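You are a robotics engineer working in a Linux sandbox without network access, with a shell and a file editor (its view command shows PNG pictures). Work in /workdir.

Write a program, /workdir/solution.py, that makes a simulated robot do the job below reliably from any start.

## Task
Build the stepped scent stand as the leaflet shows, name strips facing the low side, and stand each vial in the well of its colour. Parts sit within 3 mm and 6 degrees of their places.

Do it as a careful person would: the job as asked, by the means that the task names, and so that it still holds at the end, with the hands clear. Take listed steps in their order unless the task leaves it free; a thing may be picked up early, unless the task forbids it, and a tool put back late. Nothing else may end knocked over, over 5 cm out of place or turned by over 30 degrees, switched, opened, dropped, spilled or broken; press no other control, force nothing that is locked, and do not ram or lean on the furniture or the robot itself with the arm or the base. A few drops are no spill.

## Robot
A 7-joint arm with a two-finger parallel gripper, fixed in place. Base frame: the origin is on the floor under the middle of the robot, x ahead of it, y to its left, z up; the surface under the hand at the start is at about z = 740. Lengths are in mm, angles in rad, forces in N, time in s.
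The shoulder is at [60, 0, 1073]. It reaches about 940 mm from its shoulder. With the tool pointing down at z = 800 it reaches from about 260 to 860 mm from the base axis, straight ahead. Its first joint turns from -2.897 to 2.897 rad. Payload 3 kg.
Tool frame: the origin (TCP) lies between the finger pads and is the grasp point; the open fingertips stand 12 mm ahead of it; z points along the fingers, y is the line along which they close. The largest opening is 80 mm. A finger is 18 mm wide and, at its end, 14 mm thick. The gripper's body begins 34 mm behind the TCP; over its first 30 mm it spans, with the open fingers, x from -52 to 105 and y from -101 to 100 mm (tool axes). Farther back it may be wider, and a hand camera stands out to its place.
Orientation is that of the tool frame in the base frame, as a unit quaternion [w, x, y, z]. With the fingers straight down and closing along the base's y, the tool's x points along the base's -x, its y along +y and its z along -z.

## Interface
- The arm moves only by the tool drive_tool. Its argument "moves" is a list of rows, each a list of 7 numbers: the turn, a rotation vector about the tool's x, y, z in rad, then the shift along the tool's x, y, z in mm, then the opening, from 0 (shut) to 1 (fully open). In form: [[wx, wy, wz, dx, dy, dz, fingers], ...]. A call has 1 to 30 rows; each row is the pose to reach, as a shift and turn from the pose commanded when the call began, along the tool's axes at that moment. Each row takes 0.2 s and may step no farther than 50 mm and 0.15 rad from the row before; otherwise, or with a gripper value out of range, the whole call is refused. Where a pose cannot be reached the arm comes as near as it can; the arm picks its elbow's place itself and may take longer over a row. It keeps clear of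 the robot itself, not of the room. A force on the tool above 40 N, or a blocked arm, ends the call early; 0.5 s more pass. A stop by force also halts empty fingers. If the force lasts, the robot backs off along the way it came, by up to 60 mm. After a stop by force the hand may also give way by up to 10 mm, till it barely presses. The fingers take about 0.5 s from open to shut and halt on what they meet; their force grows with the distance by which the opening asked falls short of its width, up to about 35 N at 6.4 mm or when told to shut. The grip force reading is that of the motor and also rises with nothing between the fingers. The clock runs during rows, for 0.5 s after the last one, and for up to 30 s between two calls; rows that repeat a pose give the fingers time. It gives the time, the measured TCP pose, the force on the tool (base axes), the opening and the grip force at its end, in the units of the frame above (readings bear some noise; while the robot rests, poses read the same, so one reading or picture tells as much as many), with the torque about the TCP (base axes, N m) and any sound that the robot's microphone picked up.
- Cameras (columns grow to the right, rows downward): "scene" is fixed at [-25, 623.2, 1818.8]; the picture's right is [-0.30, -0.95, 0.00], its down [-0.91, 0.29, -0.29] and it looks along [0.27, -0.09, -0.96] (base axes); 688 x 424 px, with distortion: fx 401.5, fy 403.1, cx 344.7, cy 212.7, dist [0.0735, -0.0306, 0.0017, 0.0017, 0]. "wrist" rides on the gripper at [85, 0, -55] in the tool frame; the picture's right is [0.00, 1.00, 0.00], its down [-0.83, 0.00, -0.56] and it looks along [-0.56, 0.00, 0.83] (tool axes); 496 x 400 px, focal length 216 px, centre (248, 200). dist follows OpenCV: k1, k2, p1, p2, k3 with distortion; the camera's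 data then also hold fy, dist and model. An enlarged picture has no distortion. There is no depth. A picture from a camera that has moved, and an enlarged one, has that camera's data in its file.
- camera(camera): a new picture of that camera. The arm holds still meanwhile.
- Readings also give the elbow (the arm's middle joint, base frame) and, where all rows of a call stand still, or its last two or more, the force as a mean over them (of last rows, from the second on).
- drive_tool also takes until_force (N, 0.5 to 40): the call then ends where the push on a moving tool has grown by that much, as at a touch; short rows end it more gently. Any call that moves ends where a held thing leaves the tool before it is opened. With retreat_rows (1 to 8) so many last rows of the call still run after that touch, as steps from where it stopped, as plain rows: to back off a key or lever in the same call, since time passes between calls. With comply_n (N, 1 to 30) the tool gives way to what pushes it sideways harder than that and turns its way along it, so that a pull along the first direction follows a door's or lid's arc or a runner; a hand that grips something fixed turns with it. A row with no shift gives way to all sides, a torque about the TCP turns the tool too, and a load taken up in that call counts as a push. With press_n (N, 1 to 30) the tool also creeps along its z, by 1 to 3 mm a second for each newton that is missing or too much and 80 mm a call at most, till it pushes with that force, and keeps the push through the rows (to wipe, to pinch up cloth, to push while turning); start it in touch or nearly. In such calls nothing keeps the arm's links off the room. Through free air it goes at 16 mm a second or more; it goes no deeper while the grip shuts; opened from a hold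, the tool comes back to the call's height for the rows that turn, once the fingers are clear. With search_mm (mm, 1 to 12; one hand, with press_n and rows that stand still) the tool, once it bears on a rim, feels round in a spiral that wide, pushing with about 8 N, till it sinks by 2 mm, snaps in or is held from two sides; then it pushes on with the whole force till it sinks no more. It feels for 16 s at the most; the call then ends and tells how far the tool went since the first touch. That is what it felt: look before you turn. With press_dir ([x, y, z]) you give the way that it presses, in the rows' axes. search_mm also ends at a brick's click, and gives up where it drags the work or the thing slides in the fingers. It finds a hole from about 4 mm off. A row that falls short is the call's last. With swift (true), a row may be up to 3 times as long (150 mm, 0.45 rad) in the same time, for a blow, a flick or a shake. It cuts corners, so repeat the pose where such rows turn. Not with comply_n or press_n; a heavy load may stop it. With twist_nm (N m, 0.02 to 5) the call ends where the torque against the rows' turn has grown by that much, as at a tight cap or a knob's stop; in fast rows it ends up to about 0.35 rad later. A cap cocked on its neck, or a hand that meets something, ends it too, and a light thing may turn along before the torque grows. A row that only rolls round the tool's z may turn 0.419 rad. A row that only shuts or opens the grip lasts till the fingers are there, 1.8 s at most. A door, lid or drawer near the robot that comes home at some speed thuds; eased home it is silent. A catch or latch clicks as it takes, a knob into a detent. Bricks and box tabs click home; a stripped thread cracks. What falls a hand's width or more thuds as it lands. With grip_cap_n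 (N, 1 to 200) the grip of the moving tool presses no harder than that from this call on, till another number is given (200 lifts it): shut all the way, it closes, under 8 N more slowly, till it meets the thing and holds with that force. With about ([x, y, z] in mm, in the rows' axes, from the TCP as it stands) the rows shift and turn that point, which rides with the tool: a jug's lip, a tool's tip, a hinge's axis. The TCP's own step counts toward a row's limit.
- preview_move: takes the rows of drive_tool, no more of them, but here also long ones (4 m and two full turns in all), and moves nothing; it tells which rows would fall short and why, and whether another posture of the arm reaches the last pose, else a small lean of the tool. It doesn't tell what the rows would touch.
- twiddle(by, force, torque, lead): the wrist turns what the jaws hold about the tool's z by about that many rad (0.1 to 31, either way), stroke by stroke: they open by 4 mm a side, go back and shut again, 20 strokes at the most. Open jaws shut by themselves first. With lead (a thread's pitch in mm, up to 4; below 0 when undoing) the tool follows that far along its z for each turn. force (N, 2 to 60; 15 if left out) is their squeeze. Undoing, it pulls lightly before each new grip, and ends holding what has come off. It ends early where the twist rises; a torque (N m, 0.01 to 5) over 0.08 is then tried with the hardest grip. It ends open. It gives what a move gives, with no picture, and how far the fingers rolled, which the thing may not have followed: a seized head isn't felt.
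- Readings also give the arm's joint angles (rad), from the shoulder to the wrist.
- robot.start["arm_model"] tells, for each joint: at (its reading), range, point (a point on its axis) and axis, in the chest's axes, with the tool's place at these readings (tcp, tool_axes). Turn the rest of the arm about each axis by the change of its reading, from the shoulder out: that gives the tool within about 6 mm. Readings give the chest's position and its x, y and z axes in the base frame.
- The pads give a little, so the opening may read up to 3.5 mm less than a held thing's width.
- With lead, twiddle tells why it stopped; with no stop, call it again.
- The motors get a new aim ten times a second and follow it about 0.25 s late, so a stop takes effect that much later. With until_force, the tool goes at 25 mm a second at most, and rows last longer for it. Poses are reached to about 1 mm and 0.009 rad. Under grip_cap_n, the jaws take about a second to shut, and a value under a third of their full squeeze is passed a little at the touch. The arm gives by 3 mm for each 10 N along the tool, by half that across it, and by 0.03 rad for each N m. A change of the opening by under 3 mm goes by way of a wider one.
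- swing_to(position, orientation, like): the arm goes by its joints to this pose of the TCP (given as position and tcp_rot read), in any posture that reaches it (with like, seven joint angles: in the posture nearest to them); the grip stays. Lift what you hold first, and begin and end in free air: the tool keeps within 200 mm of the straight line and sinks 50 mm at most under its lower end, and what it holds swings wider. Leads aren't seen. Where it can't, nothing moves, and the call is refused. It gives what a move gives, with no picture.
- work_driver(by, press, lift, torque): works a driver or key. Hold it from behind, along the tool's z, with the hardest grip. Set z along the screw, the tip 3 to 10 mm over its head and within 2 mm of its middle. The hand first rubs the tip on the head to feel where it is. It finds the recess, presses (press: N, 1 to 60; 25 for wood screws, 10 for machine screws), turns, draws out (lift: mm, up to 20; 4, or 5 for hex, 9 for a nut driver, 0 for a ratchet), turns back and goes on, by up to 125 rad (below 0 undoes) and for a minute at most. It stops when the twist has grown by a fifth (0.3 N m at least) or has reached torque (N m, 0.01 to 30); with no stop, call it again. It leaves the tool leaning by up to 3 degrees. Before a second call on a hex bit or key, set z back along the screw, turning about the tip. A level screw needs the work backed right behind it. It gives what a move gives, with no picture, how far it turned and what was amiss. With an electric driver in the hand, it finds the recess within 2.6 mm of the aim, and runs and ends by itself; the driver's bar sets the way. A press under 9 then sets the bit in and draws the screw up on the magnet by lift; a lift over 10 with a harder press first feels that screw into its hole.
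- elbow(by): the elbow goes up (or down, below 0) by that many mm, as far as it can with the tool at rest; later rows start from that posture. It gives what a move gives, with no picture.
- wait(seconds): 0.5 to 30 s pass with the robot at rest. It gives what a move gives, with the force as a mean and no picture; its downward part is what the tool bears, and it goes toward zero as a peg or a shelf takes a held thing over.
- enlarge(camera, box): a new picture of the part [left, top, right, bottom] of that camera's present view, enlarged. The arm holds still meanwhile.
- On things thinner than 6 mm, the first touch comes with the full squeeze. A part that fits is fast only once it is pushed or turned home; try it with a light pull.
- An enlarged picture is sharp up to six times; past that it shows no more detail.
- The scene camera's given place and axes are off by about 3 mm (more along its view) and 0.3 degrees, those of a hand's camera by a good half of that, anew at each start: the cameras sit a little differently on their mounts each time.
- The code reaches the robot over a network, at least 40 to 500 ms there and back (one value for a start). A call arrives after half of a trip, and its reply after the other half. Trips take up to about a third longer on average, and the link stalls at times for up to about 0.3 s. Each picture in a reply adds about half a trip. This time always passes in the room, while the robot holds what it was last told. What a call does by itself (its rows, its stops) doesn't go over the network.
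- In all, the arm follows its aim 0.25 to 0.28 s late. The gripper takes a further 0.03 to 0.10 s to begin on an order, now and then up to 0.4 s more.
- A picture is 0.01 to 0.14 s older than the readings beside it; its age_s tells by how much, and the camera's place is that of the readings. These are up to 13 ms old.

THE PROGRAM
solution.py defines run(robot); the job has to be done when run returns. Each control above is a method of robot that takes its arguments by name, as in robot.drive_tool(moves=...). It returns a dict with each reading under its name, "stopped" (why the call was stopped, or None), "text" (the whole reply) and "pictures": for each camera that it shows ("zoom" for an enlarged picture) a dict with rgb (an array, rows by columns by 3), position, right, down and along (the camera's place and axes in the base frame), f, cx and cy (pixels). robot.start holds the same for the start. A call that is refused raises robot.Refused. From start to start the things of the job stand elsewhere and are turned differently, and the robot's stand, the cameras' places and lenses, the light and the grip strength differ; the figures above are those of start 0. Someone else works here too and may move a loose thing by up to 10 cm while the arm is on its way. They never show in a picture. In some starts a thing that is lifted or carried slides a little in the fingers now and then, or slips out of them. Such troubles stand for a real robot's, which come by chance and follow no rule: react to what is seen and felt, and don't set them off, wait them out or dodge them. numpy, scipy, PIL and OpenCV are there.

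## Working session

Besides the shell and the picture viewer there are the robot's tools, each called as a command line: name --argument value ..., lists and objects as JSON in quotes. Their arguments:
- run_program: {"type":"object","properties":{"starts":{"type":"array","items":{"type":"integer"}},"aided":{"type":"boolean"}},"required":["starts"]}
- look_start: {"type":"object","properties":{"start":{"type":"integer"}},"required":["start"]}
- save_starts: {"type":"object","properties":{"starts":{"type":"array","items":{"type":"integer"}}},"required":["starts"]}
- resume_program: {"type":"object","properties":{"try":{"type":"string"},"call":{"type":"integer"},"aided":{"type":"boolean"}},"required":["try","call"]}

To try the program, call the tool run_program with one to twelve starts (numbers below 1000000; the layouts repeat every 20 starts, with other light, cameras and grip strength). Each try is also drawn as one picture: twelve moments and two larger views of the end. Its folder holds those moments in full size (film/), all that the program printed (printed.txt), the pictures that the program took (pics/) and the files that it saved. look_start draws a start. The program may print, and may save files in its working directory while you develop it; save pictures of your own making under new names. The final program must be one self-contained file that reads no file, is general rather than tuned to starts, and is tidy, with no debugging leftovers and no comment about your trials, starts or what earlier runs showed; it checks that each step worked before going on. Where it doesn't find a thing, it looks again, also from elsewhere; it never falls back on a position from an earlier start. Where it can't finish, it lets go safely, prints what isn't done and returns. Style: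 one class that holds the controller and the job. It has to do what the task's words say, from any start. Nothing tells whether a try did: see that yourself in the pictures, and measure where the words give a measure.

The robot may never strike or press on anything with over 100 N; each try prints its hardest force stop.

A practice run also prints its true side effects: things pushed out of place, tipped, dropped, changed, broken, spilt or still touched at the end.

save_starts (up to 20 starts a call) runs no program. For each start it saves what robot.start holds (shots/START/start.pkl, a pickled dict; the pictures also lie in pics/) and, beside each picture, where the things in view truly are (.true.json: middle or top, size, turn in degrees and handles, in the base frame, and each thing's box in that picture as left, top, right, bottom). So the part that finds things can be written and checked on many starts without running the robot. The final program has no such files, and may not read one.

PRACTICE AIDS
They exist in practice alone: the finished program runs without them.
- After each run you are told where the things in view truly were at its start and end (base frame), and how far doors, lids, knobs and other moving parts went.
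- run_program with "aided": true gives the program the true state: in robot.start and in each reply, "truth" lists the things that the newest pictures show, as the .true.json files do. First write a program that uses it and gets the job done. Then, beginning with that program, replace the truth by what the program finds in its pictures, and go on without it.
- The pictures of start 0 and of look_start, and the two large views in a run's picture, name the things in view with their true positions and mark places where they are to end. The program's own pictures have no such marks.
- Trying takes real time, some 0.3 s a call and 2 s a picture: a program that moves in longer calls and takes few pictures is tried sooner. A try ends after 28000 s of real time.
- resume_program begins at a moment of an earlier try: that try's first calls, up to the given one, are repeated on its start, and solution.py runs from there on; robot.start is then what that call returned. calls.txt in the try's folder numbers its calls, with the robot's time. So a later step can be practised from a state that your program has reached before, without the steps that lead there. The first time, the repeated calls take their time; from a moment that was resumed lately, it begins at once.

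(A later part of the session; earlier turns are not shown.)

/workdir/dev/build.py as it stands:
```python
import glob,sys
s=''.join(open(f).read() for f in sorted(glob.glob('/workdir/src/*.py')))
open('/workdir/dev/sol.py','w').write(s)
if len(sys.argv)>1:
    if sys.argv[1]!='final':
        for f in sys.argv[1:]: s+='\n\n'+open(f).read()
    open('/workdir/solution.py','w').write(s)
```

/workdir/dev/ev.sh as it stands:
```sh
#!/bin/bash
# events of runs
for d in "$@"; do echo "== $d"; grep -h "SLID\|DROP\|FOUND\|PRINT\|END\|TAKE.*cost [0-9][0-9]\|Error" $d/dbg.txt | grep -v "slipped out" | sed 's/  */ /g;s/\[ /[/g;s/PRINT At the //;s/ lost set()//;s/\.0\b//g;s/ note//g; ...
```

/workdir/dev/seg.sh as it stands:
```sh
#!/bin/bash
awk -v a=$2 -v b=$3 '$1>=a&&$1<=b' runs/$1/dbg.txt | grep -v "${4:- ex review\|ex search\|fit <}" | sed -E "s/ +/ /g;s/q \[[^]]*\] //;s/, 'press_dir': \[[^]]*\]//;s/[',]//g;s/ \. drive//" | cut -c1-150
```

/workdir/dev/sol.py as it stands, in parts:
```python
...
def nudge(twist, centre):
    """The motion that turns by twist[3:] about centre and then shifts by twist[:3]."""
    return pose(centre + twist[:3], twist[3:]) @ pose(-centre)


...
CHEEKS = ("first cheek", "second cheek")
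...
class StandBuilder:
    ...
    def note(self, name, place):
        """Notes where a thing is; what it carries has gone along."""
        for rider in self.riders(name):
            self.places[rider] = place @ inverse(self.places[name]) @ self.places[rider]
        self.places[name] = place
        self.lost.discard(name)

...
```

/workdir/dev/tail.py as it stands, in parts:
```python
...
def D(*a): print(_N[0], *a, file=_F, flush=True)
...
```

run_program --starts '[92,84,74,75,78,61,68,71]'

```text
start 92: the program ran to its end; ended at 710 s after 456 calls; force stops 0; side effects: none; picture: runs/021_start92/film.png
truly, at the start (base frame, mm): slotted base middle [402.0, 570.0, 751.0], turned 87.0 degrees; stepped cheek middle [582.0, 662.0, 799.0], turned 1.0 degrees; stepped cheek middle [646.0, 663.0, 799.0], turned 1.0 degrees; base note shelf middle [174.0, 544.0, 748.0], turned -97.0 degrees; brown scent vial middle [648.0, 421.0, 772.0], turned 85.0 degrees; red scent vial middle [654.0, 475.0, 772.0], turned -20.0 degrees; black scent vial middle [527.0, 464.0, 772.0], turned 96.0 degrees; heart note shelf middle [-4.0, 505.0, 748.0], turned 76.0 degrees; pink scent vial middle [520.0, 768.0, 772.0], turned 159.0 degrees; purple scent vial middle [384.0, 725.0, 772.0], turned 169.0 degrees; blue scent vial middle [640.0, 523.0, 772.0], turned -121.0 degrees; top note shelf middle [260.0, 565.0, 748.0], turned -94.0 degrees; yellow scent vial middle [426.0, 402.0, 772.0], turned -70.0 degrees; orange scent vial middle [764.0, 441.0, 772.0], turned -11.0 degrees; green scent vial middle [331.0, 420.0, 772.0], turned 17.0 degrees; votive middle [-160.0, 498.0, 754.0], turned 0.0 degrees
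truly, at the end (base frame, mm): slotted base middle [402.0, 570.0, 751.0], turned 87.0 degrees; stepped cheek middle [397.0, 478.0, 805.0], turned -93.0 degrees; stepped cheek middle [407.0, 662.0, 805.0], turned -93.0 degrees; base note shelf middle [353.0, 573.0, 784.0], turned -93.0 degrees; brown scent vial middle [356.0, 625.0, 813.0], turned 52.0 degrees; red scent vial middle [353.0, 573.0, 813.0], turned -68.0 degrees; black scent vial middle [350.0, 521.0, 813.0], turned -12.0 degrees; heart note shelf middle [402.0, 570.0, 818.0], turned -93.0 degrees; pink scent vial middle [405.0, 623.0, 847.0], turned -174.0 degrees; purple scent vial middle [402.0, 571.0, 847.0], turned -104.0 degrees; blue scent vial middle [399.0, 519.0, 847.0], turned -4.0 degrees; top note shelf middle [453.0, 568.0, 852.0], turned -93.0 degrees; yellow scent vial middle [455.0, 620.0, 881.0], turned -104.0 degrees; orange scent vial middle [453.0, 568.0, 881.0], turned 16.0 degrees; green scent vial middle [450.0, 516.0, 881.0], turned 15.0 degrees; leaflet middle [329.0, 920.0, 873.0], turned -2.0 degrees
The stand is built and filled.

start 84: the program ran to its end; ended at 664 s after 412 calls; force stops 0; side effects: none; picture: runs/021_start84/film.png
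truly, at the start (base frame, mm): slotted base middle [259.0, 484.0, 751.0], turned -51.0 degrees; stepped cheek middle [417.0, 349.0, 799.0], turned -45.0 degrees; stepped cheek middle [462.0, 303.0, 799.0], turned -45.0 degrees; base note shelf middle [148.0, 761.0, 748.0], turned 46.0 degrees; brown scent vial middle [203.0, 299.0, 772.0], turned -162.0 degrees; red scent vial middle [278.0, 275.0, 772.0], turned 104.0 degrees; black scent vial middle [126.0, 405.0, 772.0], turned 141.0 degrees; heart note shelf middle [29.0, 778.0, 748.0], turned 65.0 degrees; pink scent vial middle [546.0, 293.0, 772.0], turned -165.0 degrees; purple scent vial middle [376.0, 554.0, 772.0], turned -47.0 degrees; blue scent vial middle [342.0, 223.0, 772.0], turned -101.0 degrees; top note shelf middle [123.0, 618.0, 748.0], turned 47.0 degrees; yellow scent vial middle [477.0, 243.0, 772.0], turned 155.0 degrees; orange scent vial middle [255.0, 228.0, 772.0], turned 6.0 degrees; green scent vial middle [157.0, 359.0, 772.0], turned 149.0 degrees; cheek rack middle [439.0, 326.0, 749.0], turned -45.0 degrees
truly, at the end (base frame, mm): slotted base middle [259.0, 484.0, 751.0], turned -51.0 degrees; stepped cheek middle [317.0, 412.0, 805.0], turned 129.0 degrees; stepped cheek middle [202.0, 555.0, 805.0], turned 129.0 degrees; base note shelf middle [298.0, 515.0, 784.0], turned 129.0 degrees; brown scent vial middle [332.0, 474.0, 813.0], turned 126.0 degrees; red scent vial middle [298.0, 514.0, 813.0], turned 170.0 degrees; black scent vial middle [266.0, 554.0, 813.0], turned 25.0 degrees; heart note shelf middle [260.0, 484.0, 818.0], turned 129.0 degrees; pink scent vial middle [292.0, 444.0, 847.0], turned -157.0 degrees; purple scent vial middle [260.0, 485.0,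 847.0], turned -70.0 degrees; blue scent vial middle [227.0, 525.0, 847.0], turned 102.0 degrees; top note shelf middle [221.0, 453.0, 852.0], turned 129.0 degrees; yellow scent vial middle [254.0, 413.0, 881.0], turned -166.0 degrees; orange scent vial middle [221.0, 453.0, 881.0], turned 28.0 degrees; green scent vial middle [188.0, 493.0, 881.0], turned -176.0 degrees; cheek rack middle [439.0, 326.0, 749.0], turned -45.0 degrees
The stand is built and filled.

start 74: the program ran to its end; ended at 761 s after 422 calls; force stops 0; side effects: none; picture: runs/021_start74/film.png
truly, at the start (base frame, mm): slotted base middle [379.0, 532.0, 751.0], turned -52.0 degrees; stepped cheek middle [556.0, 365.0, 799.0], turned -45.0 degrees; stepped cheek middle [601.0, 319.0, 799.0], turned -45.0 degrees; base note shelf middle [320.0, 748.0, 748.0], turned 38.0 degrees; brown scent vial middle [495.0, 380.0, 772.0], turned 34.0 degrees; red scent vial middle [474.0, 262.0, 772.0], turned -10.0 degrees; black scent vial middle [652.0, 265.0, 772.0], turned -53.0 degrees; heart note shelf middle [61.0, 735.0, 748.0], turned -131.0 degrees; pink scent vial middle [344.0, 302.0, 772.0], turned 118.0 degrees; purple scent vial middle [516.0, 178.0, 772.0], turned 3.0 degrees; blue scent vial middle [578.0, 167.0, 772.0], turned -172.0 degrees; top note shelf middle [223.0, 434.0, 748.0], turned 137.0 degrees; yellow scent vial middle [539.0, 454.0, 772.0], turned -125.0 degrees; orange scent vial middle [607.0, 209.0, 772.0], turned -112.0 degrees; green scent vial middle [407.0, 330.0, 772.0], turned -91.0 degrees
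truly, at the end (base frame, mm): slotted base middle [378.0, 531.0, 751.0], turned -51.0 degrees; stepped cheek middle [436.0, 459.0, 805.0], turned 128.0 degrees; stepped cheek middle [321.0, 603.0, 805.0], turned 128.0 degrees; base note shelf middle [418.0, 562.0, 784.0], turned 128.0 degrees; brown scent vial middle [451.0, 521.0, 813.0], turned 73.0 degrees; red scent vial middle [418.0, 562.0, 813.0], turned 14.0 degrees; black scent vial middle [386.0, 603.0, 813.0], turned 136.0 degrees; heart note shelf middle [379.0, 531.0, 818.0], turned 129.0 degrees; pink scent vial middle [412.0, 491.0, 847.0], turned 112.0 degrees; purple scent vial middle [379.0, 532.0, 847.0], turned 26.0 degrees; blue scent vial middle [347.0, 572.0, 847.0], turned -150.0 degrees; top note shelf middle [340.0, 500.0, 852.0], turned 128.0 degrees; yellow scent vial middle [372.0, 460.0, 881.0], turned -116.0 degrees; orange scent vial middle [339.0, 501.0, 881.0], turned -73.0 degrees; green scent vial middle [308.0, 542.0, 881.0], turned -82.0 degrees; leaflet middle [631.0, 680.0, 873.0], turned -40.0 degrees
At the second cheek: the second cheek does not go in.
The stand is built and filled.

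start 75: the program ran to its end; ended at 698 s after 398 calls; force stops 0; side effects: none; picture: runs/021_start75/film.png
truly, at the start (base frame, mm): slotted base middle [543.0, 382.0, 751.0], turned -52.0 degrees; stepped cheek middle [782.0, 265.0, 799.0], turned -49.0 degrees; stepped cheek middle [824.0, 217.0, 799.0], turned -49.0 degrees; base note shelf middle [398.0, 596.0, 748.0], turned 46.0 degrees; brown scent vial middle [755.0, 397.0, 772.0], turned -171.0 degrees; red scent vial middle [447.0, 264.0, 772.0], turned 179.0 degrees; black scent vial middle [755.0, 100.0, 772.0], turned -56.0 degrees; heart note shelf middle [289.0, 620.0, 748.0], turned 48.0 degrees; pink scent vial middle [625.0, 85.0, 772.0], turned 142.0 degrees; purple scent vial middle [801.0, 112.0, 772.0], turned -127.0 degrees; blue scent vial middle [587.0, 109.0, 772.0], turned 109.0 degrees; top note shelf middle [392.0, 486.0, 748.0], turned 47.0 degrees; yellow scent vial middle [716.0, 309.0, 772.0], turned 110.0 degrees; orange scent vial middle [556.0, 155.0, 772.0], turned 138.0 degrees; green scent vial middle [497.0, 201.0, 772.0], turned -103.0 degrees; votive middle [133.0, 713.0, 754.0], turned -45.0 degrees
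truly, at the end (base frame, mm): slotted base middle [543.0, 382.0, 751.0], turned -52.0 degrees; stepped cheek middle [488.0, 455.0, 805.0], turned -52.0 degrees; stepped cheek middle [600.0, 309.0, 805.0], turned -52.0 degrees; base note shelf middle [505.0, 352.0, 784.0], turned -52.0 degrees; brown scent vial middle [473.0, 393.0, 813.0], turned 168.0 degrees; red scent vial middle [504.0, 352.0, 813.0], turned 37.0 degrees; black scent vial middle [537.0, 311.0, 813.0], turned -20.0 degrees; heart note shelf middle [544.0, 382.0, 818.0], turned -52.0 degrees; pink scent vial middle [512.0, 422.0, 847.0], turned -14.0 degrees; purple scent vial middle [543.0, 382.0, 847.0], turned 75.0 degrees; blue scent vial middle [575.0, 340.0, 847.0], turned -46.0 degrees; top note shelf middle [584.0, 413.0, 852.0], turned -52.0 degrees; yellow scent vial middle [552.0, 454.0, 881.0], turned -47.0 degrees; orange scent vial middle [584.0, 412.0, 881.0], turned 161.0 degrees; green scent vial middle [615.0, 372.0, 881.0], turned -95.0 degrees; leaflet middle [767.0, 614.0, 873.0], turned -53.0 degrees
The stand is built and filled.

start 78: the program ran to its end; ended at 643 s after 400 calls; force stops 0; side effects: none; picture: runs/021_start78/film.png
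truly, at the start (base frame, mm): slotted base middle [685.0, 448.0, 751.0], turned -40.0 degrees; stepped cheek middle [827.0, 350.0, 799.0], turned -47.0 degrees; stepped cheek middle [871.0, 303.0, 799.0], turned -47.0 degrees; base note shelf middle [332.0, 670.0, 748.0], turned 64.0 degrees; brown scent vial middle [673.0, 119.0, 772.0], turned -127.0 degrees; red scent vial middle [741.0, 254.0, 772.0], turned -137.0 degrees; black scent vial middle [625.0, 294.0, 772.0], turned 79.0 degrees; heart note shelf middle [535.0, 636.0, 748.0], turned 77.0 degrees; pink scent vial middle [754.0, 190.0, 772.0], turned -135.0 degrees; purple scent vial middle [548.0, 351.0, 772.0], turned 33.0 degrees; blue scent vial middle [675.0, 193.0, 772.0], turned 2.0 degrees; top note shelf middle [455.0, 330.0, 748.0], turned -57.0 degrees; yellow scent vial middle [808.0, 115.0, 772.0], turned -29.0 degrees; orange scent vial middle [572.0, 173.0, 772.0], turned -58.0 degrees; green scent vial middle [734.0, 32.0, 772.0], turned 106.0 degrees; votive middle [204.0, 713.0, 754.0], turned -45.0 degrees
truly, at the end (base frame, mm): slotted base middle [685.0, 448.0, 751.0], turned -40.0 degrees; stepped cheek middle [614.0, 507.0, 805.0], turned -40.0 degrees; stepped cheek middle [755.0, 389.0, 805.0], turned -40.0 degrees; base note shelf middle [653.0, 411.0, 784.0], turned -40.0 degrees; brown scent vial middle [613.0, 444.0, 813.0], turned -107.0 degrees; red scent vial middle [653.0, 411.0, 813.0], turned -102.0 degrees; black scent vial middle [693.0, 378.0, 813.0], turned 115.0 degrees; heart note shelf middle [685.0, 448.0, 818.0], turned -40.0 degrees; pink scent vial middle [645.0, 481.0, 847.0], turned 65.0 degrees; purple scent vial middle [685.0, 448.0, 847.0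], turned -141.0 degrees; blue scent vial middle [725.0, 415.0, 847.0], turned 37.0 degrees; top note shelf middle [718.0, 487.0, 852.0], turned -40.0 degrees; yellow scent vial middle [678.0, 520.0, 881.0], turned -9.0 degrees; orange scent vial middle [718.0, 487.0, 881.0], turned -67.0 degrees; green scent vial middle [758.0, 454.0, 881.0], turned 141.0 degrees; leaflet middle [787.0, 696.0, 873.0], turned -46.0 degrees
The stand is built and filled.

start 61: the program ran to its end; ended at 653 s after 407 calls; force stops 0; side effects: none; picture: runs/021_start61/film.png
truly, at the start (base frame, mm): slotted base middle [638.0, 276.0, 751.0], turned -49.0 degrees; stepped cheek middle [840.0, 160.0, 799.0], turned -29.0 degrees; stepped cheek middle [896.0, 129.0, 799.0], turned -29.0 degrees; base note shelf middle [429.0, 444.0, 748.0], turned 41.0 degrees; brown scent vial middle [748.0, -44.0, 772.0], turned 59.0 degrees; red scent vial middle [510.0, 156.0, 772.0], turned -129.0 degrees; black scent vial middle [804.0, -77.0, 772.0], turned -29.0 degrees; heart note shelf middle [357.0, 567.0, 748.0], turned -142.0 degrees; pink scent vial middle [747.0, 22.0, 772.0], turned 117.0 degrees; purple scent vial middle [687.0, 5.0, 772.0], turned 40.0 degrees; blue scent vial middle [831.0, -26.0, 772.0], turned -5.0 degrees; top note shelf middle [482.0, 375.0, 748.0], turned 39.0 degrees; yellow scent vial middle [802.0, 314.0, 772.0], turned 107.0 degrees; orange scent vial middle [615.0, 75.0, 772.0], turned -82.0 degrees; green scent vial middle [448.0, 213.0, 772.0], turned 162.0 degrees
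truly, at the end (base frame, mm): slotted base middle [638.0, 276.0, 751.0], turned -49.0 degrees; stepped cheek middle [578.0, 347.0, 805.0], turned 131.0 degrees; stepped cheek middle [698.0, 207.0, 805.0], turned 131.0 degrees; base note shelf middle [677.0, 309.0, 784.0], turned 131.0 degrees; brown scent vial middle [711.0, 270.0, 813.0], turned 68.0 degrees; red scent vial middle [677.0, 309.0, 813.0], turned -4.0 degrees; black scent vial middle [642.0, 348.0, 813.0], turned -169.0 degrees; heart note shelf middle [639.0, 277.0, 818.0], turned 131.0 degrees; pink scent vial middle [673.0, 237.0, 847.0], turned 158.0 degrees; purple scent vial middle [639.0, 277.0, 847.0], turned 74.0 degrees; blue scent vial middle [605.0, 316.0, 847.0], turned 35.0 degrees; top note shelf middle [601.0, 244.0, 852.0], turned 131.0 degrees; yellow scent vial middle [635.0, 206.0, 881.0], turned 132.0 degrees; orange scent vial middle [601.0, 245.0, 881.0], turned -86.0 degrees; green scent vial middle [567.0, 284.0, 881.0], turned 157.0 degrees; leaflet middle [798.0, 541.0, 873.0], turned -43.0 degrees
The stand is built and filled.

start 68: the program ran to its end; ended at 677 s after 386 calls; force stops 0; side effects: none; picture: runs/021_start68/film.png
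truly, at the start (base frame, mm): slotted base middle [577.0, 390.0, 751.0], turned 53.0 degrees; stepped cheek middle [749.0, 270.0, 799.0], turned -31.0 degrees; stepped cheek middle [804.0, 237.0, 799.0], turned -31.0 degrees; base note shelf middle [358.0, 547.0, 748.0], turned 54.0 degrees; brown scent vial middle [525.0, 206.0, 772.0], turned 86.0 degrees; red scent vial middle [668.0, -28.0, 772.0], turned 103.0 degrees; black scent vial middle [338.0, 303.0, 772.0], turned -93.0 degrees; heart note shelf middle [240.0, 662.0, 748.0], turned -146.0 degrees; pink scent vial middle [450.0, 290.0, 772.0], turned -169.0 degrees; purple scent vial middle [694.0, 14.0, 772.0], turned -22.0 degrees; blue scent vial middle [392.0, 282.0, 772.0], turned 145.0 degrees; top note shelf middle [441.0, 507.0, 748.0], turned 49.0 degrees; yellow scent vial middle [443.0, 234.0, 772.0], turned 44.0 degrees; orange scent vial middle [615.0, 174.0, 772.0], turned -60.0 degrees; green scent vial middle [346.0, 395.0, 772.0], turned -113.0 degrees
truly, at the end (base frame, mm): slotted base middle [577.0, 390.0, 751.0], turned 53.0 degrees; stepped cheek middle [522.0, 317.0, 805.0], turned 53.0 degrees; stepped cheek middle [632.0, 464.0, 805.0], turned 53.0 degrees; base note shelf middle [617.0, 361.0, 784.0], turned 53.0 degrees; brown scent vial middle [586.0, 320.0, 813.0], turned 79.0 degrees; red scent vial middle [617.0, 361.0, 813.0], turned 82.0 degrees; black scent vial middle [648.0, 403.0, 813.0], turned -175.0 degrees; heart note shelf middle [578.0, 391.0, 818.0], turned 53.0 degrees; pink scent vial middle [548.0, 349.0, 847.0], turned -101.0 degrees; purple scent vial middle [579.0, 391.0, 847.0], turned -74.0 degrees; blue scent vial middle [610.0, 432.0,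 847.0], turned 63.0 degrees; top note shelf middle [538.0, 420.0, 852.0], turned 53.0 degrees; yellow scent vial middle [507.0, 380.0, 881.0], turned 52.0 degrees; orange scent vial middle [538.0, 421.0, 881.0], turned -37.0 degrees; green scent vial middle [569.0, 463.0, 881.0], turned -134.0 degrees; leaflet middle [745.0, 648.0, 873.0], turned -46.0 degrees
The stand is built and filled.

start 71: the program ran to its end; ended at 632 s after 405 calls; force stops 0; side effects: none; picture: runs/021_start71/film.png
truly, at the start (base frame, mm): slotted base middle [593.0, 394.0, 751.0], turned -67.0 degrees; stepped cheek middle [722.0, 241.0, 799.0], turned -54.0 degrees; stepped cheek middle [760.0, 189.0, 799.0], turned -54.0 degrees; base note shelf middle [391.0, 577.0, 748.0], turned 45.0 degrees; brown scent vial middle [455.0, 235.0, 772.0], turned 168.0 degrees; red scent vial middle [411.0, 287.0, 772.0], turned 114.0 degrees; black scent vial middle [720.0, 48.0, 772.0], turned -42.0 degrees; heart note shelf middle [288.0, 619.0, 748.0], turned -118.0 degrees; pink scent vial middle [845.0, 176.0, 772.0], turned -80.0 degrees; purple scent vial middle [608.0, 62.0, 772.0], turned -92.0 degrees; blue scent vial middle [513.0, 146.0, 772.0], turned 112.0 degrees; top note shelf middle [366.0, 440.0, 748.0], turned 40.0 degrees; yellow scent vial middle [441.0, 169.0, 772.0], turned -114.0 degrees; orange scent vial middle [555.0, 178.0, 772.0], turned -177.0 degrees; green scent vial middle [664.0, -26.0, 772.0], turned 128.0 degrees; cheek rack middle [741.0, 215.0, 749.0], turned -54.0 degrees
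truly, at the end (base frame, mm): slotted base middle [593.0, 394.0, 751.0], turned -67.0 degrees; stepped cheek middle [558.0, 479.0, 805.0], turned -67.0 degrees; stepped cheek middle [629.0, 309.0, 805.0], turned -67.0 degrees; base note shelf middle [548.0, 374.0, 784.0], turned -67.0 degrees; brown scent vial middle [528.0, 422.0, 813.0], turned -3.0 degrees; red scent vial middle [548.0, 375.0, 813.0], turned -57.0 degrees; black scent vial middle [568.0, 327.0, 813.0], turned -18.0 degrees; heart note shelf middle [593.0, 394.0, 818.0], turned -67.0 degrees; pink scent vial middle [572.0, 441.0, 847.0], turned -71.0 degrees; purple scent vial middle [593.0, 394.0, 847.0], turned 98.0 degrees; blue scent vial middle [613.0, 346.0, 847.0], turned -60.0 degrees; top note shelf middle [640.0, 414.0, 852.0], turned -67.0 degrees; yellow scent vial middle [620.0, 462.0, 881.0], turned -106.0 degrees; orange scent vial middle [640.0, 414.0, 881.0], turned -154.0 degrees; green scent vial middle [660.0, 367.0, 881.0], turned 165.0 degrees; leaflet middle [712.0, 665.0, 873.0], turned -47.0 degrees
truly, parts that move: gift box right side turns from 90 (shut) to 0 (open) degrees: 0 at the start, 0 to 0 on the way, 0 at the end; gift box right back ear turns from 90 (shut) to 0 (open) degrees: 0 at the start, 0 to 0 on the way, 0 at the end
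The stand is built and filled.
```

```bash
cd /workdir; dev/ev.sh runs/021_* | grep -v "END\|PRINT The"
```

```text
== runs/021_start61
28 TAKE second cheek cost 17.1 [0. -15.5 52.6] tilt 30 30 open 33
128 SLID 0.79 245 [0.1 0.4 3.2] [-0. -0.3 0. ]
282 SLID 0.64 101 [-0.8 -0.4 12.4] [0.1 0.9 0. ]
== runs/021_start68
== runs/021_start71
== runs/021_start74
41 SLID 0.68 126 [-0.8 -0.1 10.7] [0. 0.6 -0. ]
53 SLID 0.80 123 [0. -0.1 -1.9] [0. 2.4 -0.7]
53 second cheek: the second cheek does not go in.
== runs/021_start75
== runs/021_start78
131 TAKE top shelf cost 11.5 [-51. 0. 14.8] tilt 20 20 open 68
== runs/021_start84
130 TAKE top shelf cost 16.8 [-100.5 0. 14.5] tilt 10 10 open 68
334 SLID 0.51 62 [-2.5 0.2 1. ] [-0.1 -1.9 -0. ]
== runs/021_start92
54 TAKE pink vial cost 28.1 [-4.5 0. 55.7] tilt 55 55 open 45
112 TAKE second cheek cost 29.5 [0. -16.3 51.9] tilt 50 50 open 33
```

```bash
cd /workdir; mkdir -p dev/keep; python3 dev/build.py; cp dev/sol.py dev/keep/run021.py; cp -r src dev/keep/src021; cat > dev/pm.py <<'E'
_P = dict(cheek=0, shelf=0, vial=0.0)
_B1 = _B
class _B(_B1):
    seen = ()
    def shove(s, key, name):
        if not hasattr(s, 'rng'):
            s.rng = np.random.default_rng(int(abs(s.robot.start['position'][0]) * 10))
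            s.mode = s.places['base'][0, 3] > 500
            _P['vial'] = 0 if s.mode else .55
        if s.mode and key not in s.seen and name not in s.lost:
            s.seen += (key,)
            if s.rng.random() < .5:
                a = s.rng.uniform(0, 6.3); d = s.rng.choice([6, 12, 25, 52, 90]); p = s.places[name]
                s.note(name, nudge(np.array([d * np.cos(a), d * np.sin(a), 0, 0, 0, s.rng.normal() * d / 400]), p[:3, 3]) @ p)
                D('DROP shove', name, d)
    def look(s, *needed):
        if needed:
            n = needed[0]
            s.shove((n, s.held and s.held.name), 'base' if s.held else 'rack' if n in CHEEKS else n)
        return super().look(*needed)
E
python3 dev/build.py dev/tail.py dev/chaos.py dev/pm.py
```

```text
(no output)
```

run_program --starts '[75,68,67,70]' --aided true

```text
start 75: the program ran to its end; ended at 1804 s after 633 calls; force stops 0; side effects: none; picture: runs/022_start75/film.png
truly, at the start (base frame, mm): slotted base middle [543.0, 382.0, 751.0], turned -52.0 degrees; stepped cheek middle [782.0, 265.0, 799.0], turned -49.0 degrees; stepped cheek middle [824.0, 217.0, 799.0], turned -49.0 degrees; base note shelf middle [398.0, 596.0, 748.0], turned 46.0 degrees; brown scent vial middle [755.0, 397.0, 772.0], turned -171.0 degrees; red scent vial middle [447.0, 264.0, 772.0], turned 179.0 degrees; black scent vial middle [755.0, 100.0, 772.0], turned -56.0 degrees; heart note shelf middle [289.0, 620.0, 748.0], turned 48.0 degrees; pink scent vial middle [625.0, 85.0, 772.0], turned 142.0 degrees; purple scent vial middle [801.0, 112.0, 772.0], turned -127.0 degrees; blue scent vial middle [587.0, 109.0, 772.0], turned 109.0 degrees; top note shelf middle [392.0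, 486.0, 748.0], turned 47.0 degrees; yellow scent vial middle [716.0, 309.0, 772.0], turned 110.0 degrees; orange scent vial middle [556.0, 155.0, 772.0], turned 138.0 degrees; green scent vial middle [497.0, 201.0, 772.0], turned -103.0 degrees; votive middle [133.0, 713.0, 754.0], turned -45.0 degrees
truly, at the end (base frame, mm): slotted base middle [543.0, 382.0, 751.0], turned -52.0 degrees; stepped cheek middle [488.0, 455.0, 805.0], turned -52.0 degrees; stepped cheek middle [600.0, 309.0, 805.0], turned -52.0 degrees; base note shelf middle [505.0, 351.0, 784.0], turned -52.0 degrees; brown scent vial middle [755.0, 397.0, 772.0], turned -171.0 degrees; red scent vial middle [447.0, 264.0, 772.0], turned 179.0 degrees; black scent vial middle [755.0, 100.0, 772.0], turned -56.0 degrees; heart note shelf middle [544.0, 382.0, 818.0], turned -52.0 degrees; pink scent vial middle [625.0, 85.0, 772.0], turned 142.0 degrees; purple scent vial middle [801.0, 112.0, 772.0], turned -127.0 degrees; blue scent vial middle [587.0, 109.0, 772.0], turned 109.0 degrees; top note shelf middle [246.0, 571.0, 748.0], turned 72.0 degrees; yellow scent vial middle [716.0, 309.0, 772.0], turned 110.0 degrees; orange scent vial middle [556.0, 155.0, 772.0], turned 138.0 degrees; green scent vial middle [497.0, 201.0, 772.0], turned -103.0 degrees; votive middle [133.0, 713.0, 754.0], turned -45.0 degrees
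truly, parts that move: gift box right front ear turns from 90 (shut) to 0 (open) degrees: 0 at the start, 0 to 0 on the way, 0 at the end

start 68: the program ran to its end; ended at 1141 s after 465 calls; force stops 0; side effects: none; picture: runs/022_start68/film.png
truly, at the start (base frame, mm): slotted base middle [577.0, 390.0, 751.0], turned 53.0 degrees; stepped cheek middle [749.0, 270.0, 799.0], turned -31.0 degrees; stepped cheek middle [804.0, 237.0, 799.0], turned -31.0 degrees; base note shelf middle [358.0, 547.0, 748.0], turned 54.0 degrees; brown scent vial middle [525.0, 206.0, 772.0], turned 86.0 degrees; red scent vial middle [668.0, -28.0, 772.0], turned 103.0 degrees; black scent vial middle [338.0, 303.0, 772.0], turned -93.0 degrees; heart note shelf middle [240.0, 662.0, 748.0], turned -146.0 degrees; pink scent vial middle [450.0, 290.0, 772.0], turned -169.0 degrees; purple scent vial middle [694.0, 14.0, 772.0], turned -22.0 degrees; blue scent vial middle [392.0, 282.0, 772.0], turned 145.0 degrees; top note shelf middle [441.0, 507.0, 748.0], turned 49.0 degrees; yellow scent vial middle [443.0, 234.0, 772.0], turned 44.0 degrees; orange scent vial middle [615.0, 174.0, 772.0], turned -60.0 degrees; green scent vial middle [346.0, 395.0, 772.0], turned -113.0 degrees
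truly, at the end (base frame, mm): slotted base middle [577.0, 390.0, 751.0], turned 53.0 degrees; stepped cheek middle [652.0, 236.0, 756.0], turned -40.0 degrees; stepped cheek middle [632.0, 464.0, 805.0], turned 53.0 degrees; base note shelf middle [283.0, 492.0, 748.0], turned 65.0 degrees; brown scent vial middle [525.0, 206.0, 772.0], turned 86.0 degrees; red scent vial middle [668.0, -28.0, 772.0], turned 103.0 degrees; black scent vial middle [338.0, 303.0, 772.0], turned -93.0 degrees; heart note shelf middle [240.0, 662.0, 748.0], turned -146.0 degrees; pink scent vial middle [450.0, 290.0, 772.0], turned -169.0 degrees; purple scent vial middle [694.0, 14.0, 772.0], turned -22.0 degrees; blue scent vial middle [392.0, 282.0, 772.0], turned 145.0 degrees; top note shelf middle [441.0, 507.0, 748.0], turned 49.0 degrees; yellow scent vial middle [443.0, 234.0, 772.0], turned 44.0 degrees; orange scent vial middle [615.0, 174.0, 772.0], turned -60.0 degrees; green scent vial middle [346.0, 395.0, 772.0], turned -113.0 degrees

start 67: the program ran to its end; ended at 1055 s after 649 calls; force stops 0; side effects: none; picture: runs/022_start67/film.png
truly, at the start (base frame, mm): slotted base middle [474.0, 317.0, 751.0], turned 36.0 degrees; stepped cheek middle [759.0, 247.0, 799.0], turned -36.0 degrees; stepped cheek middle [811.0, 209.0, 799.0], turned -36.0 degrees; base note shelf middle [351.0, 537.0, 748.0], turned 45.0 degrees; brown scent vial middle [683.0, 114.0, 772.0], turned -68.0 degrees; red scent vial middle [747.0, 80.0, 772.0], turned -35.0 degrees; black scent vial middle [590.0, 26.0, 772.0], turned 59.0 degrees; heart note shelf middle [272.0, 617.0, 748.0], turned -156.0 degrees; pink scent vial middle [664.0, 299.0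, 772.0], turned 171.0 degrees; purple scent vial middle [551.0, 481.0, 772.0], turned 109.0 degrees; blue scent vial middle [709.0, 4.0, 772.0], turned 127.0 degrees; top note shelf middle [401.0, 458.0, 748.0], turned 43.0 degrees; yellow scent vial middle [587.0, 216.0, 772.0], turned 103.0 degrees; orange scent vial middle [898.0, 181.0, 772.0], turned 105.0 degrees; green scent vial middle [655.0, 442.0, 772.0], turned -60.0 degrees
truly, at the end (base frame, mm): slotted base middle [475.0, 317.0, 751.0], turned 36.0 degrees; stepped cheek middle [400.0, 263.0, 805.0], turned 36.0 degrees; stepped cheek middle [550.0, 370.0, 805.0], turned 36.0 degrees; base note shelf middle [504.0, 277.0, 784.0], turned 35.0 degrees; brown scent vial middle [461.0, 247.0, 813.0], turned -128.0 degrees; red scent vial middle [504.0, 277.0, 813.0], turned 91.0 degrees; black scent vial middle [546.0, 307.0, 813.0], turned 23.0 degrees; heart note shelf middle [475.0, 317.0, 818.0], turned 35.0 degrees; pink scent vial middle [433.0, 287.0, 847.0], turned 55.0 degrees; purple scent vial middle [476.0, 316.0, 847.0], turned -66.0 degrees; blue scent vial middle [518.0, 347.0, 847.0], turned 120.0 degrees; top note shelf middle [446.0, 357.0, 852.0], turned 35.0 degrees; yellow scent vial middle [404.0, 328.0, 881.0], turned 171.0 degrees; orange scent vial middle [446.0, 357.0, 881.0], turned 5.0 degrees; green scent vial middle [489.0, 388.0, 881.0], turned -147.0 degrees; cheek rack middle [785.0, 228.0, 749.0], turned -36.0 degrees

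start 70: the program ran to its end; ended at 1565 s after 894 calls; force stops 0; side effects: none; picture: runs/022_start70/film.png
truly, at the start (base frame, mm): slotted base middle [324.0, 427.0, 751.0], turned 120.0 degrees; stepped cheek middle [590.0, 416.0, 799.0], turned -43.0 degrees; stepped cheek middle [637.0, 372.0, 799.0], turned -43.0 degrees; base note shelf middle [212.0, 690.0, 748.0], turned 48.0 degrees; brown scent vial middle [588.0, 163.0, 772.0], turned 34.0 degrees; red scent vial middle [542.0, 617.0, 772.0], turned 144.0 degrees; black scent vial middle [423.0, 267.0, 772.0], turned 172.0 degrees; heart note shelf middle [205.0, 830.0, 748.0], turned -138.0 degrees; pink scent vial middle [462.0, 609.0, 772.0], turned -43.0 degrees; purple scent vial middle [521.0, 442.0, 772.0], turned -36.0 degrees; blue scent vial middle [553.0, 203.0, 772.0], turned 107.0 degrees; top note shelf middle [251.0, 619.0, 748.0], turned 48.0 degrees; yellow scent vial middle [711.0, 352.0, 772.0], turned -95.0 degrees; orange scent vial middle [425.0, 201.0, 772.0], turned 156.0 degrees; green scent vial middle [507.0, 332.0, 772.0], turned 115.0 degrees
truly, at the end (base frame, mm): slotted base middle [324.0, 427.0, 751.0], turned 121.0 degrees; stepped cheek middle [370.0, 348.0, 805.0], turned 121.0 degrees; stepped cheek middle [277.0, 506.0, 805.0], turned 121.0 degrees; base note shelf middle [366.0, 453.0, 784.0], turned 120.0 degrees; brown scent vial middle [392.0, 408.0, 813.0], turned 66.0 degrees; red scent vial middle [365.0, 453.0, 813.0], turned 122.0 degrees; black scent vial middle [334.0, 469.0, 803.0], turned -160.0 degrees; heart note shelf middle [323.0, 427.0, 819.0], turned 121.0 degrees; pink scent vial middle [348.0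, 382.0, 848.0], turned -71.0 degrees; purple scent vial middle [321.0, 426.0, 848.0], turned 149.0 degrees; blue scent vial middle [295.0, 471.0, 848.0], turned 84.0 degrees; top note shelf middle [280.0, 402.0, 852.0], turned 121.0 degrees; yellow scent vial middle [306.0, 357.0, 881.0], turned 104.0 degrees; orange scent vial middle [279.0, 401.0, 881.0], turned 57.0 degrees; green scent vial middle [254.0, 447.0, 881.0], turned 143.0 degrees; cheek rack middle [613.0, 394.0, 749.0], turned -43.0 degrees
```

```bash
cd /workdir; dev/ev.sh runs/022_* | sed -E "s/\[-?0 -?0 1\]//g; s/[][']//g; s/ [0-9]+s$//; s/.*: not seen where it was/  gone/; s/DROP shove/SH/" | tr '\n' ';' | sed 's/==/\n==/g'
```

```text
== runs/022_start67;171 DROP green vial 578.2 420.7 900. ;178 FOUND green vial 657 359 751 -1 0 -0;203 TAKE green vial cost 13 2.3 0. 55.9 tilt 40 50 open 45;245 DROP orange vial 547.6 103.9 902.7;255 FOUND orange vial 580 100 751 -1 -0 -0;269 DROP black vial 633.2 112.6 850.4;277 FOUND black vial 608 55 740 ;305 TAKE orange vial cost 20 -4.6 0. 55.5 tilt 30 60 open 45;346 DROP yellow vial 524. 268.4 896.2;353 FOUND yellow vial 571 231 740 ;393 DROP blue vial 666.7 137. 902.9;406 FOUND blue vial 686 93 740 ;474 DROP pink vial 445.5 269.2 903.7;481 FOUND pink vial 588 111 751 -1 -0 -0;481 TAKE pink vial cost 18.9 -4.6 0. 55.5 tilt 30 60 open 45;572 DROP brown vial 626.6 146.1 874. ;586 FOUND brown vial 625 131 751 -1 -0 -0;616 TAKE brown vial cost 19.6 -4.6 0. 55.5 tilt 30 60 open 35;632 SLID 0.71 81 1.4 -0.5 0.8 0. 2.3 -0.1;649 PRINT The stand is built and filled.;649 END real 1012 cpu 184;
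== runs/022_start68;24 SH rack 52;  gone: first cheek second cheek.;32 FOUND second cheek 749 270 744  first cheek 804 237 744 ;45 SH base 25;  gone: base.;53 FOUND base 577 391 740 ;69 SH rack 90;  gone: first cheek.;77 FOUND first cheek 807 237 740 ;89 SH base 90;90 SLID 0.58 107 -1.3 -0.5 -3.8 0. -1.4 0. ;  gone: base second cheek.;97 FOUND second cheek 632 464 750  base 577 390 740 ;128 SH base 52;  gone: base.;  gone: base base shelf.;197 FOUND base 577 391 740  lost {base shelf};212 TAKE first cheek cost 16.8 -9. -50. 22. tilt 20 20 open 66;260 FOUND base shelf 528 384 762 0 -0.01 1 lost {first cheek};260 first cheek: not found: first cheek.;291 FOUND  lost {first cheek};335 FOUND first cheek 805 239 740 ;465 PRINT Not done: first cheek base shelf heart shelf top shelf green vial orange vial yellow vial blue vial purple vial pink vial black vial red via;465 END real 1188 cpu 395;
== runs/022_start70;196 DROP orange vial 303.9 379.9 899.9;229 FOUND  lost {orange vial};229 orange vial: not found: orange vial.;270 FOUND orange vial 361 331 838 0.96 0.28 -0.03;270 TAKE orange vial cost 11.7 2.1 0. 56.1 tilt 47 45 open 45;308 DROP yellow vial 665.6 367.4 897.7;316 FOUND yellow vial 722 355 751 -1 -0 -0;361 SLID 0.79 48 2.4 0.5 -1.7 0. 0.3 0.2;368 TAKE yellow vial cost 12.3 2.3 0. 55.9 tilt 40 50 open 45;411 DROP blue vial 296.7 471.8 903.7;427 FOUND blue vial 319 461 825 -0.01 -0 1;476 DROP purple vial 356.4 435.7 906.1;519 FOUND  lost {purple vial};519 purple vial: not found: purple vial.;525 FOUND purple vial 420 453 783 -0.78 0.21 -0.59;  gone: purple vial.;548 FOUND purple vial 413 449 776 -0.87 0.25 -0.42;571 TAKE purple vial cost 17.8 -4.6 0. 55.5 tilt 30 60 open 45;615 SLID 0.66 96 -0.2 0.3 9.5 -0.2 0.5 -0. ;642 DROP black vial 342.4 498.4 872.3;681 FOUND  lost {black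 vial};681 black vial: not found: black vial.;768 SLID 0.71 94 1.3 1. -1.9 -0.2 0.2 -0. ;769 red vial: the arm did not get through.;783 FOUND black vial 23 865 751 -1 -0 0;815 SLID 0.62 114 7.5 1.1 15.4 -0.7 -0.1 0.3;894 PRINT The stand is built and filled.;894 END real 1405 cpu 271;
== runs/022_start75;28 SH rack 90;  gone: rack first cheek second cheek.;36 FOUND first cheek 783 265 744  rack 803 241 740  second cheek 824 217 744 ;50 SH base 6;61 second cheek: the second cheek is not seen as it was set down.;68 FOUND second cheek 600 309 750 ;69 SH rack 6;125 SH heart shelf 52;  gone: heart shelf.;134 FOUND heart shelf 289 620 740 ;171 SH base 12;  gone: base base shelf heart shelf.;206 FOUND heart shelf 115 845 756 0 0 -1 base 552 371 740  lost {base shelf};  gone: first cheek.;255 FOUND base shelf 505 351 776  lost {first cheek second cheek};313 FOUND  lost {first cheek second cheek};313 second cheek: not found: second cheek.;633 PRINT Not done: second cheek first cheek base shelf heart shelf top shelf green vial orange vial yellow vial blue vial purple vial pink vial black;633 END real 2096 cpu 950;
```

```bash
cd /workdir; dev/seg.sh 022_start68 97 160 " ex [rl<as]\|settled\|^[0-9]*  *\. drive [0-9]*  \[\|elbow" | cut -c1-110 | head -40; grep "black\|PRINT" runs/022_start70/dbg.txt | awk '$1>780' | grep -v " ex [l<]" | cut -c1-100 | uniq | head -12;  grep "ex.*black" runs/022_start70/dbg.txt | awk '$1==783' | grep " 86[3-6]\." | head -2; grep "ex.*heart" runs/022_start75/dbg.txt | awk '$1==206' | grep " 84[4-6]\." | head -2
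```

```text
97 fit <hand> 0.77 108 [ 0.1 0. -0.1] [-0. 0.1 -0. ]
97 FOUND [(second cheek [632.0 464.0 750.0] [0.0 -0.0 1.0]) (base [577.0 390.0 740.0] [0.0 -0.0 1.0])] lost se
97 PUT first cheek seat
99 fit <hand> 0.59 108 [ 0.5 -0.2 -0.1] [-0. 0.6 -0.1]
100 8 {until_force: 6} [492.9 337.0 852.0] F [-0.7 -0.2 -1.0] w 8.7 t 235.1 
101 fit <hand> 0.81 108 [ 0.1 -0.1 0. ] [-0. 0.3 0. ]
107 10 {until_force: 8 comply_n: 1.5} [493.1 339.4 825.9] F [0.9 0.3 1.0] w 8.7 t 244.1 stopped in row 10: the
107 lowered None over 5.3 [ 0.3 0.2 -14.6] [0.1 0.2 0.2]
108 fit <hand> 0.82 109 [-0.2 -0.1 0.1] [-0.1 0.1 0.1]
111 ex put first cheek [521.7 317.5 750. ] 0.69 158 paint 1.00/0 [-0.5 0.4 0.3] [ 0.2 0.3 -0.2]
111 TAKE base note shelf cost 0.0 [ 0. 0. 14.] tilt 0 0 open 68
124 8 {until_force: 5} [357.1 548.1 753.7] F [0.8 -0.3 0.3] w 68.4 t 269.4 
124 lowered None over -0.0 [ 0. -0.4 -23.6] [0. 0. 0.]
127 PUT base note shelf seat
128 DROP shove base 52
129 fit <hand> 0.83 244 [ 0.3 0.1 -0.3] [-0. -0.1 0. ]
129 PRINT At the base note shelf: not seen where it was: base.
132 fit <hand> 0.84 244 [ 0.1 0.1 -0. ] [0. 0.1 0. ]
134 fit <hand> 0.83 244 [-0.3 -0. -0.1] [0. 0. 0.]
136 fit <hand> 0.82 244 [ 0.5 0.2 -0.1] [-0. -0.1 -0. ]
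136 FOUND [(base [577.0 391.0 740.0] [0.0 0.0 1.0])] lost set() 16s
136 PUT base note shelf seat
138 fit <hand> 0.83 243 [-0.6 -0.3 -0. ] [-0. -0. -0.]
139 8 {until_force: 6} [616.5 360.1 815.2] F [-0.1 -0.2 -1.2] w 43.8 t 315.8 
140 fit <hand> 0.81 244 [ 0.3 -0.2 -0.1] [0. 0. 0.]
143 13 {until_force: 8 comply_n: 1.5} [616.9 360.8 789.5] F [-0.3 -1.4 0.9] w 43.8 t 322.8 stopped in row 13: 
143 lowered None over 5.4 [ 0.7 0.7 -18.8] [ 0.1 -0.1 -0.1]
144 fit <hand> 0.82 244 [-0.1 0.2 0.1] [-0. 0.1 -0. ]
147 ex put base note shelf [616.7 360.5 776.4] 0.79 334 paint 1.00/0 [0. 0.3 0.7] [-0. 0.2 0.2]
147 TAKE second cheek cost 3.2 [ 0. 50. 91.] tilt 0 0 open 33
156 9 {until_force: 5} [483.7 347.5 841.5] F [-0.2 0.3 -0.1] w 32.8 t 343.2 
156 lowered None over 0.8 [ 1.5 0. -23.3] [0. 0. 0.]
159 PUT second cheek seat
783 FOUND [('black vial', [23.0, 865.0, 751.0], [-1.0, -0.0, 0.0])] lost set() 6s
816 PRINT At the red vial: the arm did not get through.
894 PRINT The stand is built and filled.
783   ex level_finds black vial [ 23.3 865.  750.8] 0.43 109 paint 0.48/0 [-7.5  7.3 -0. ] [ 0.  -0.   1.1]
```

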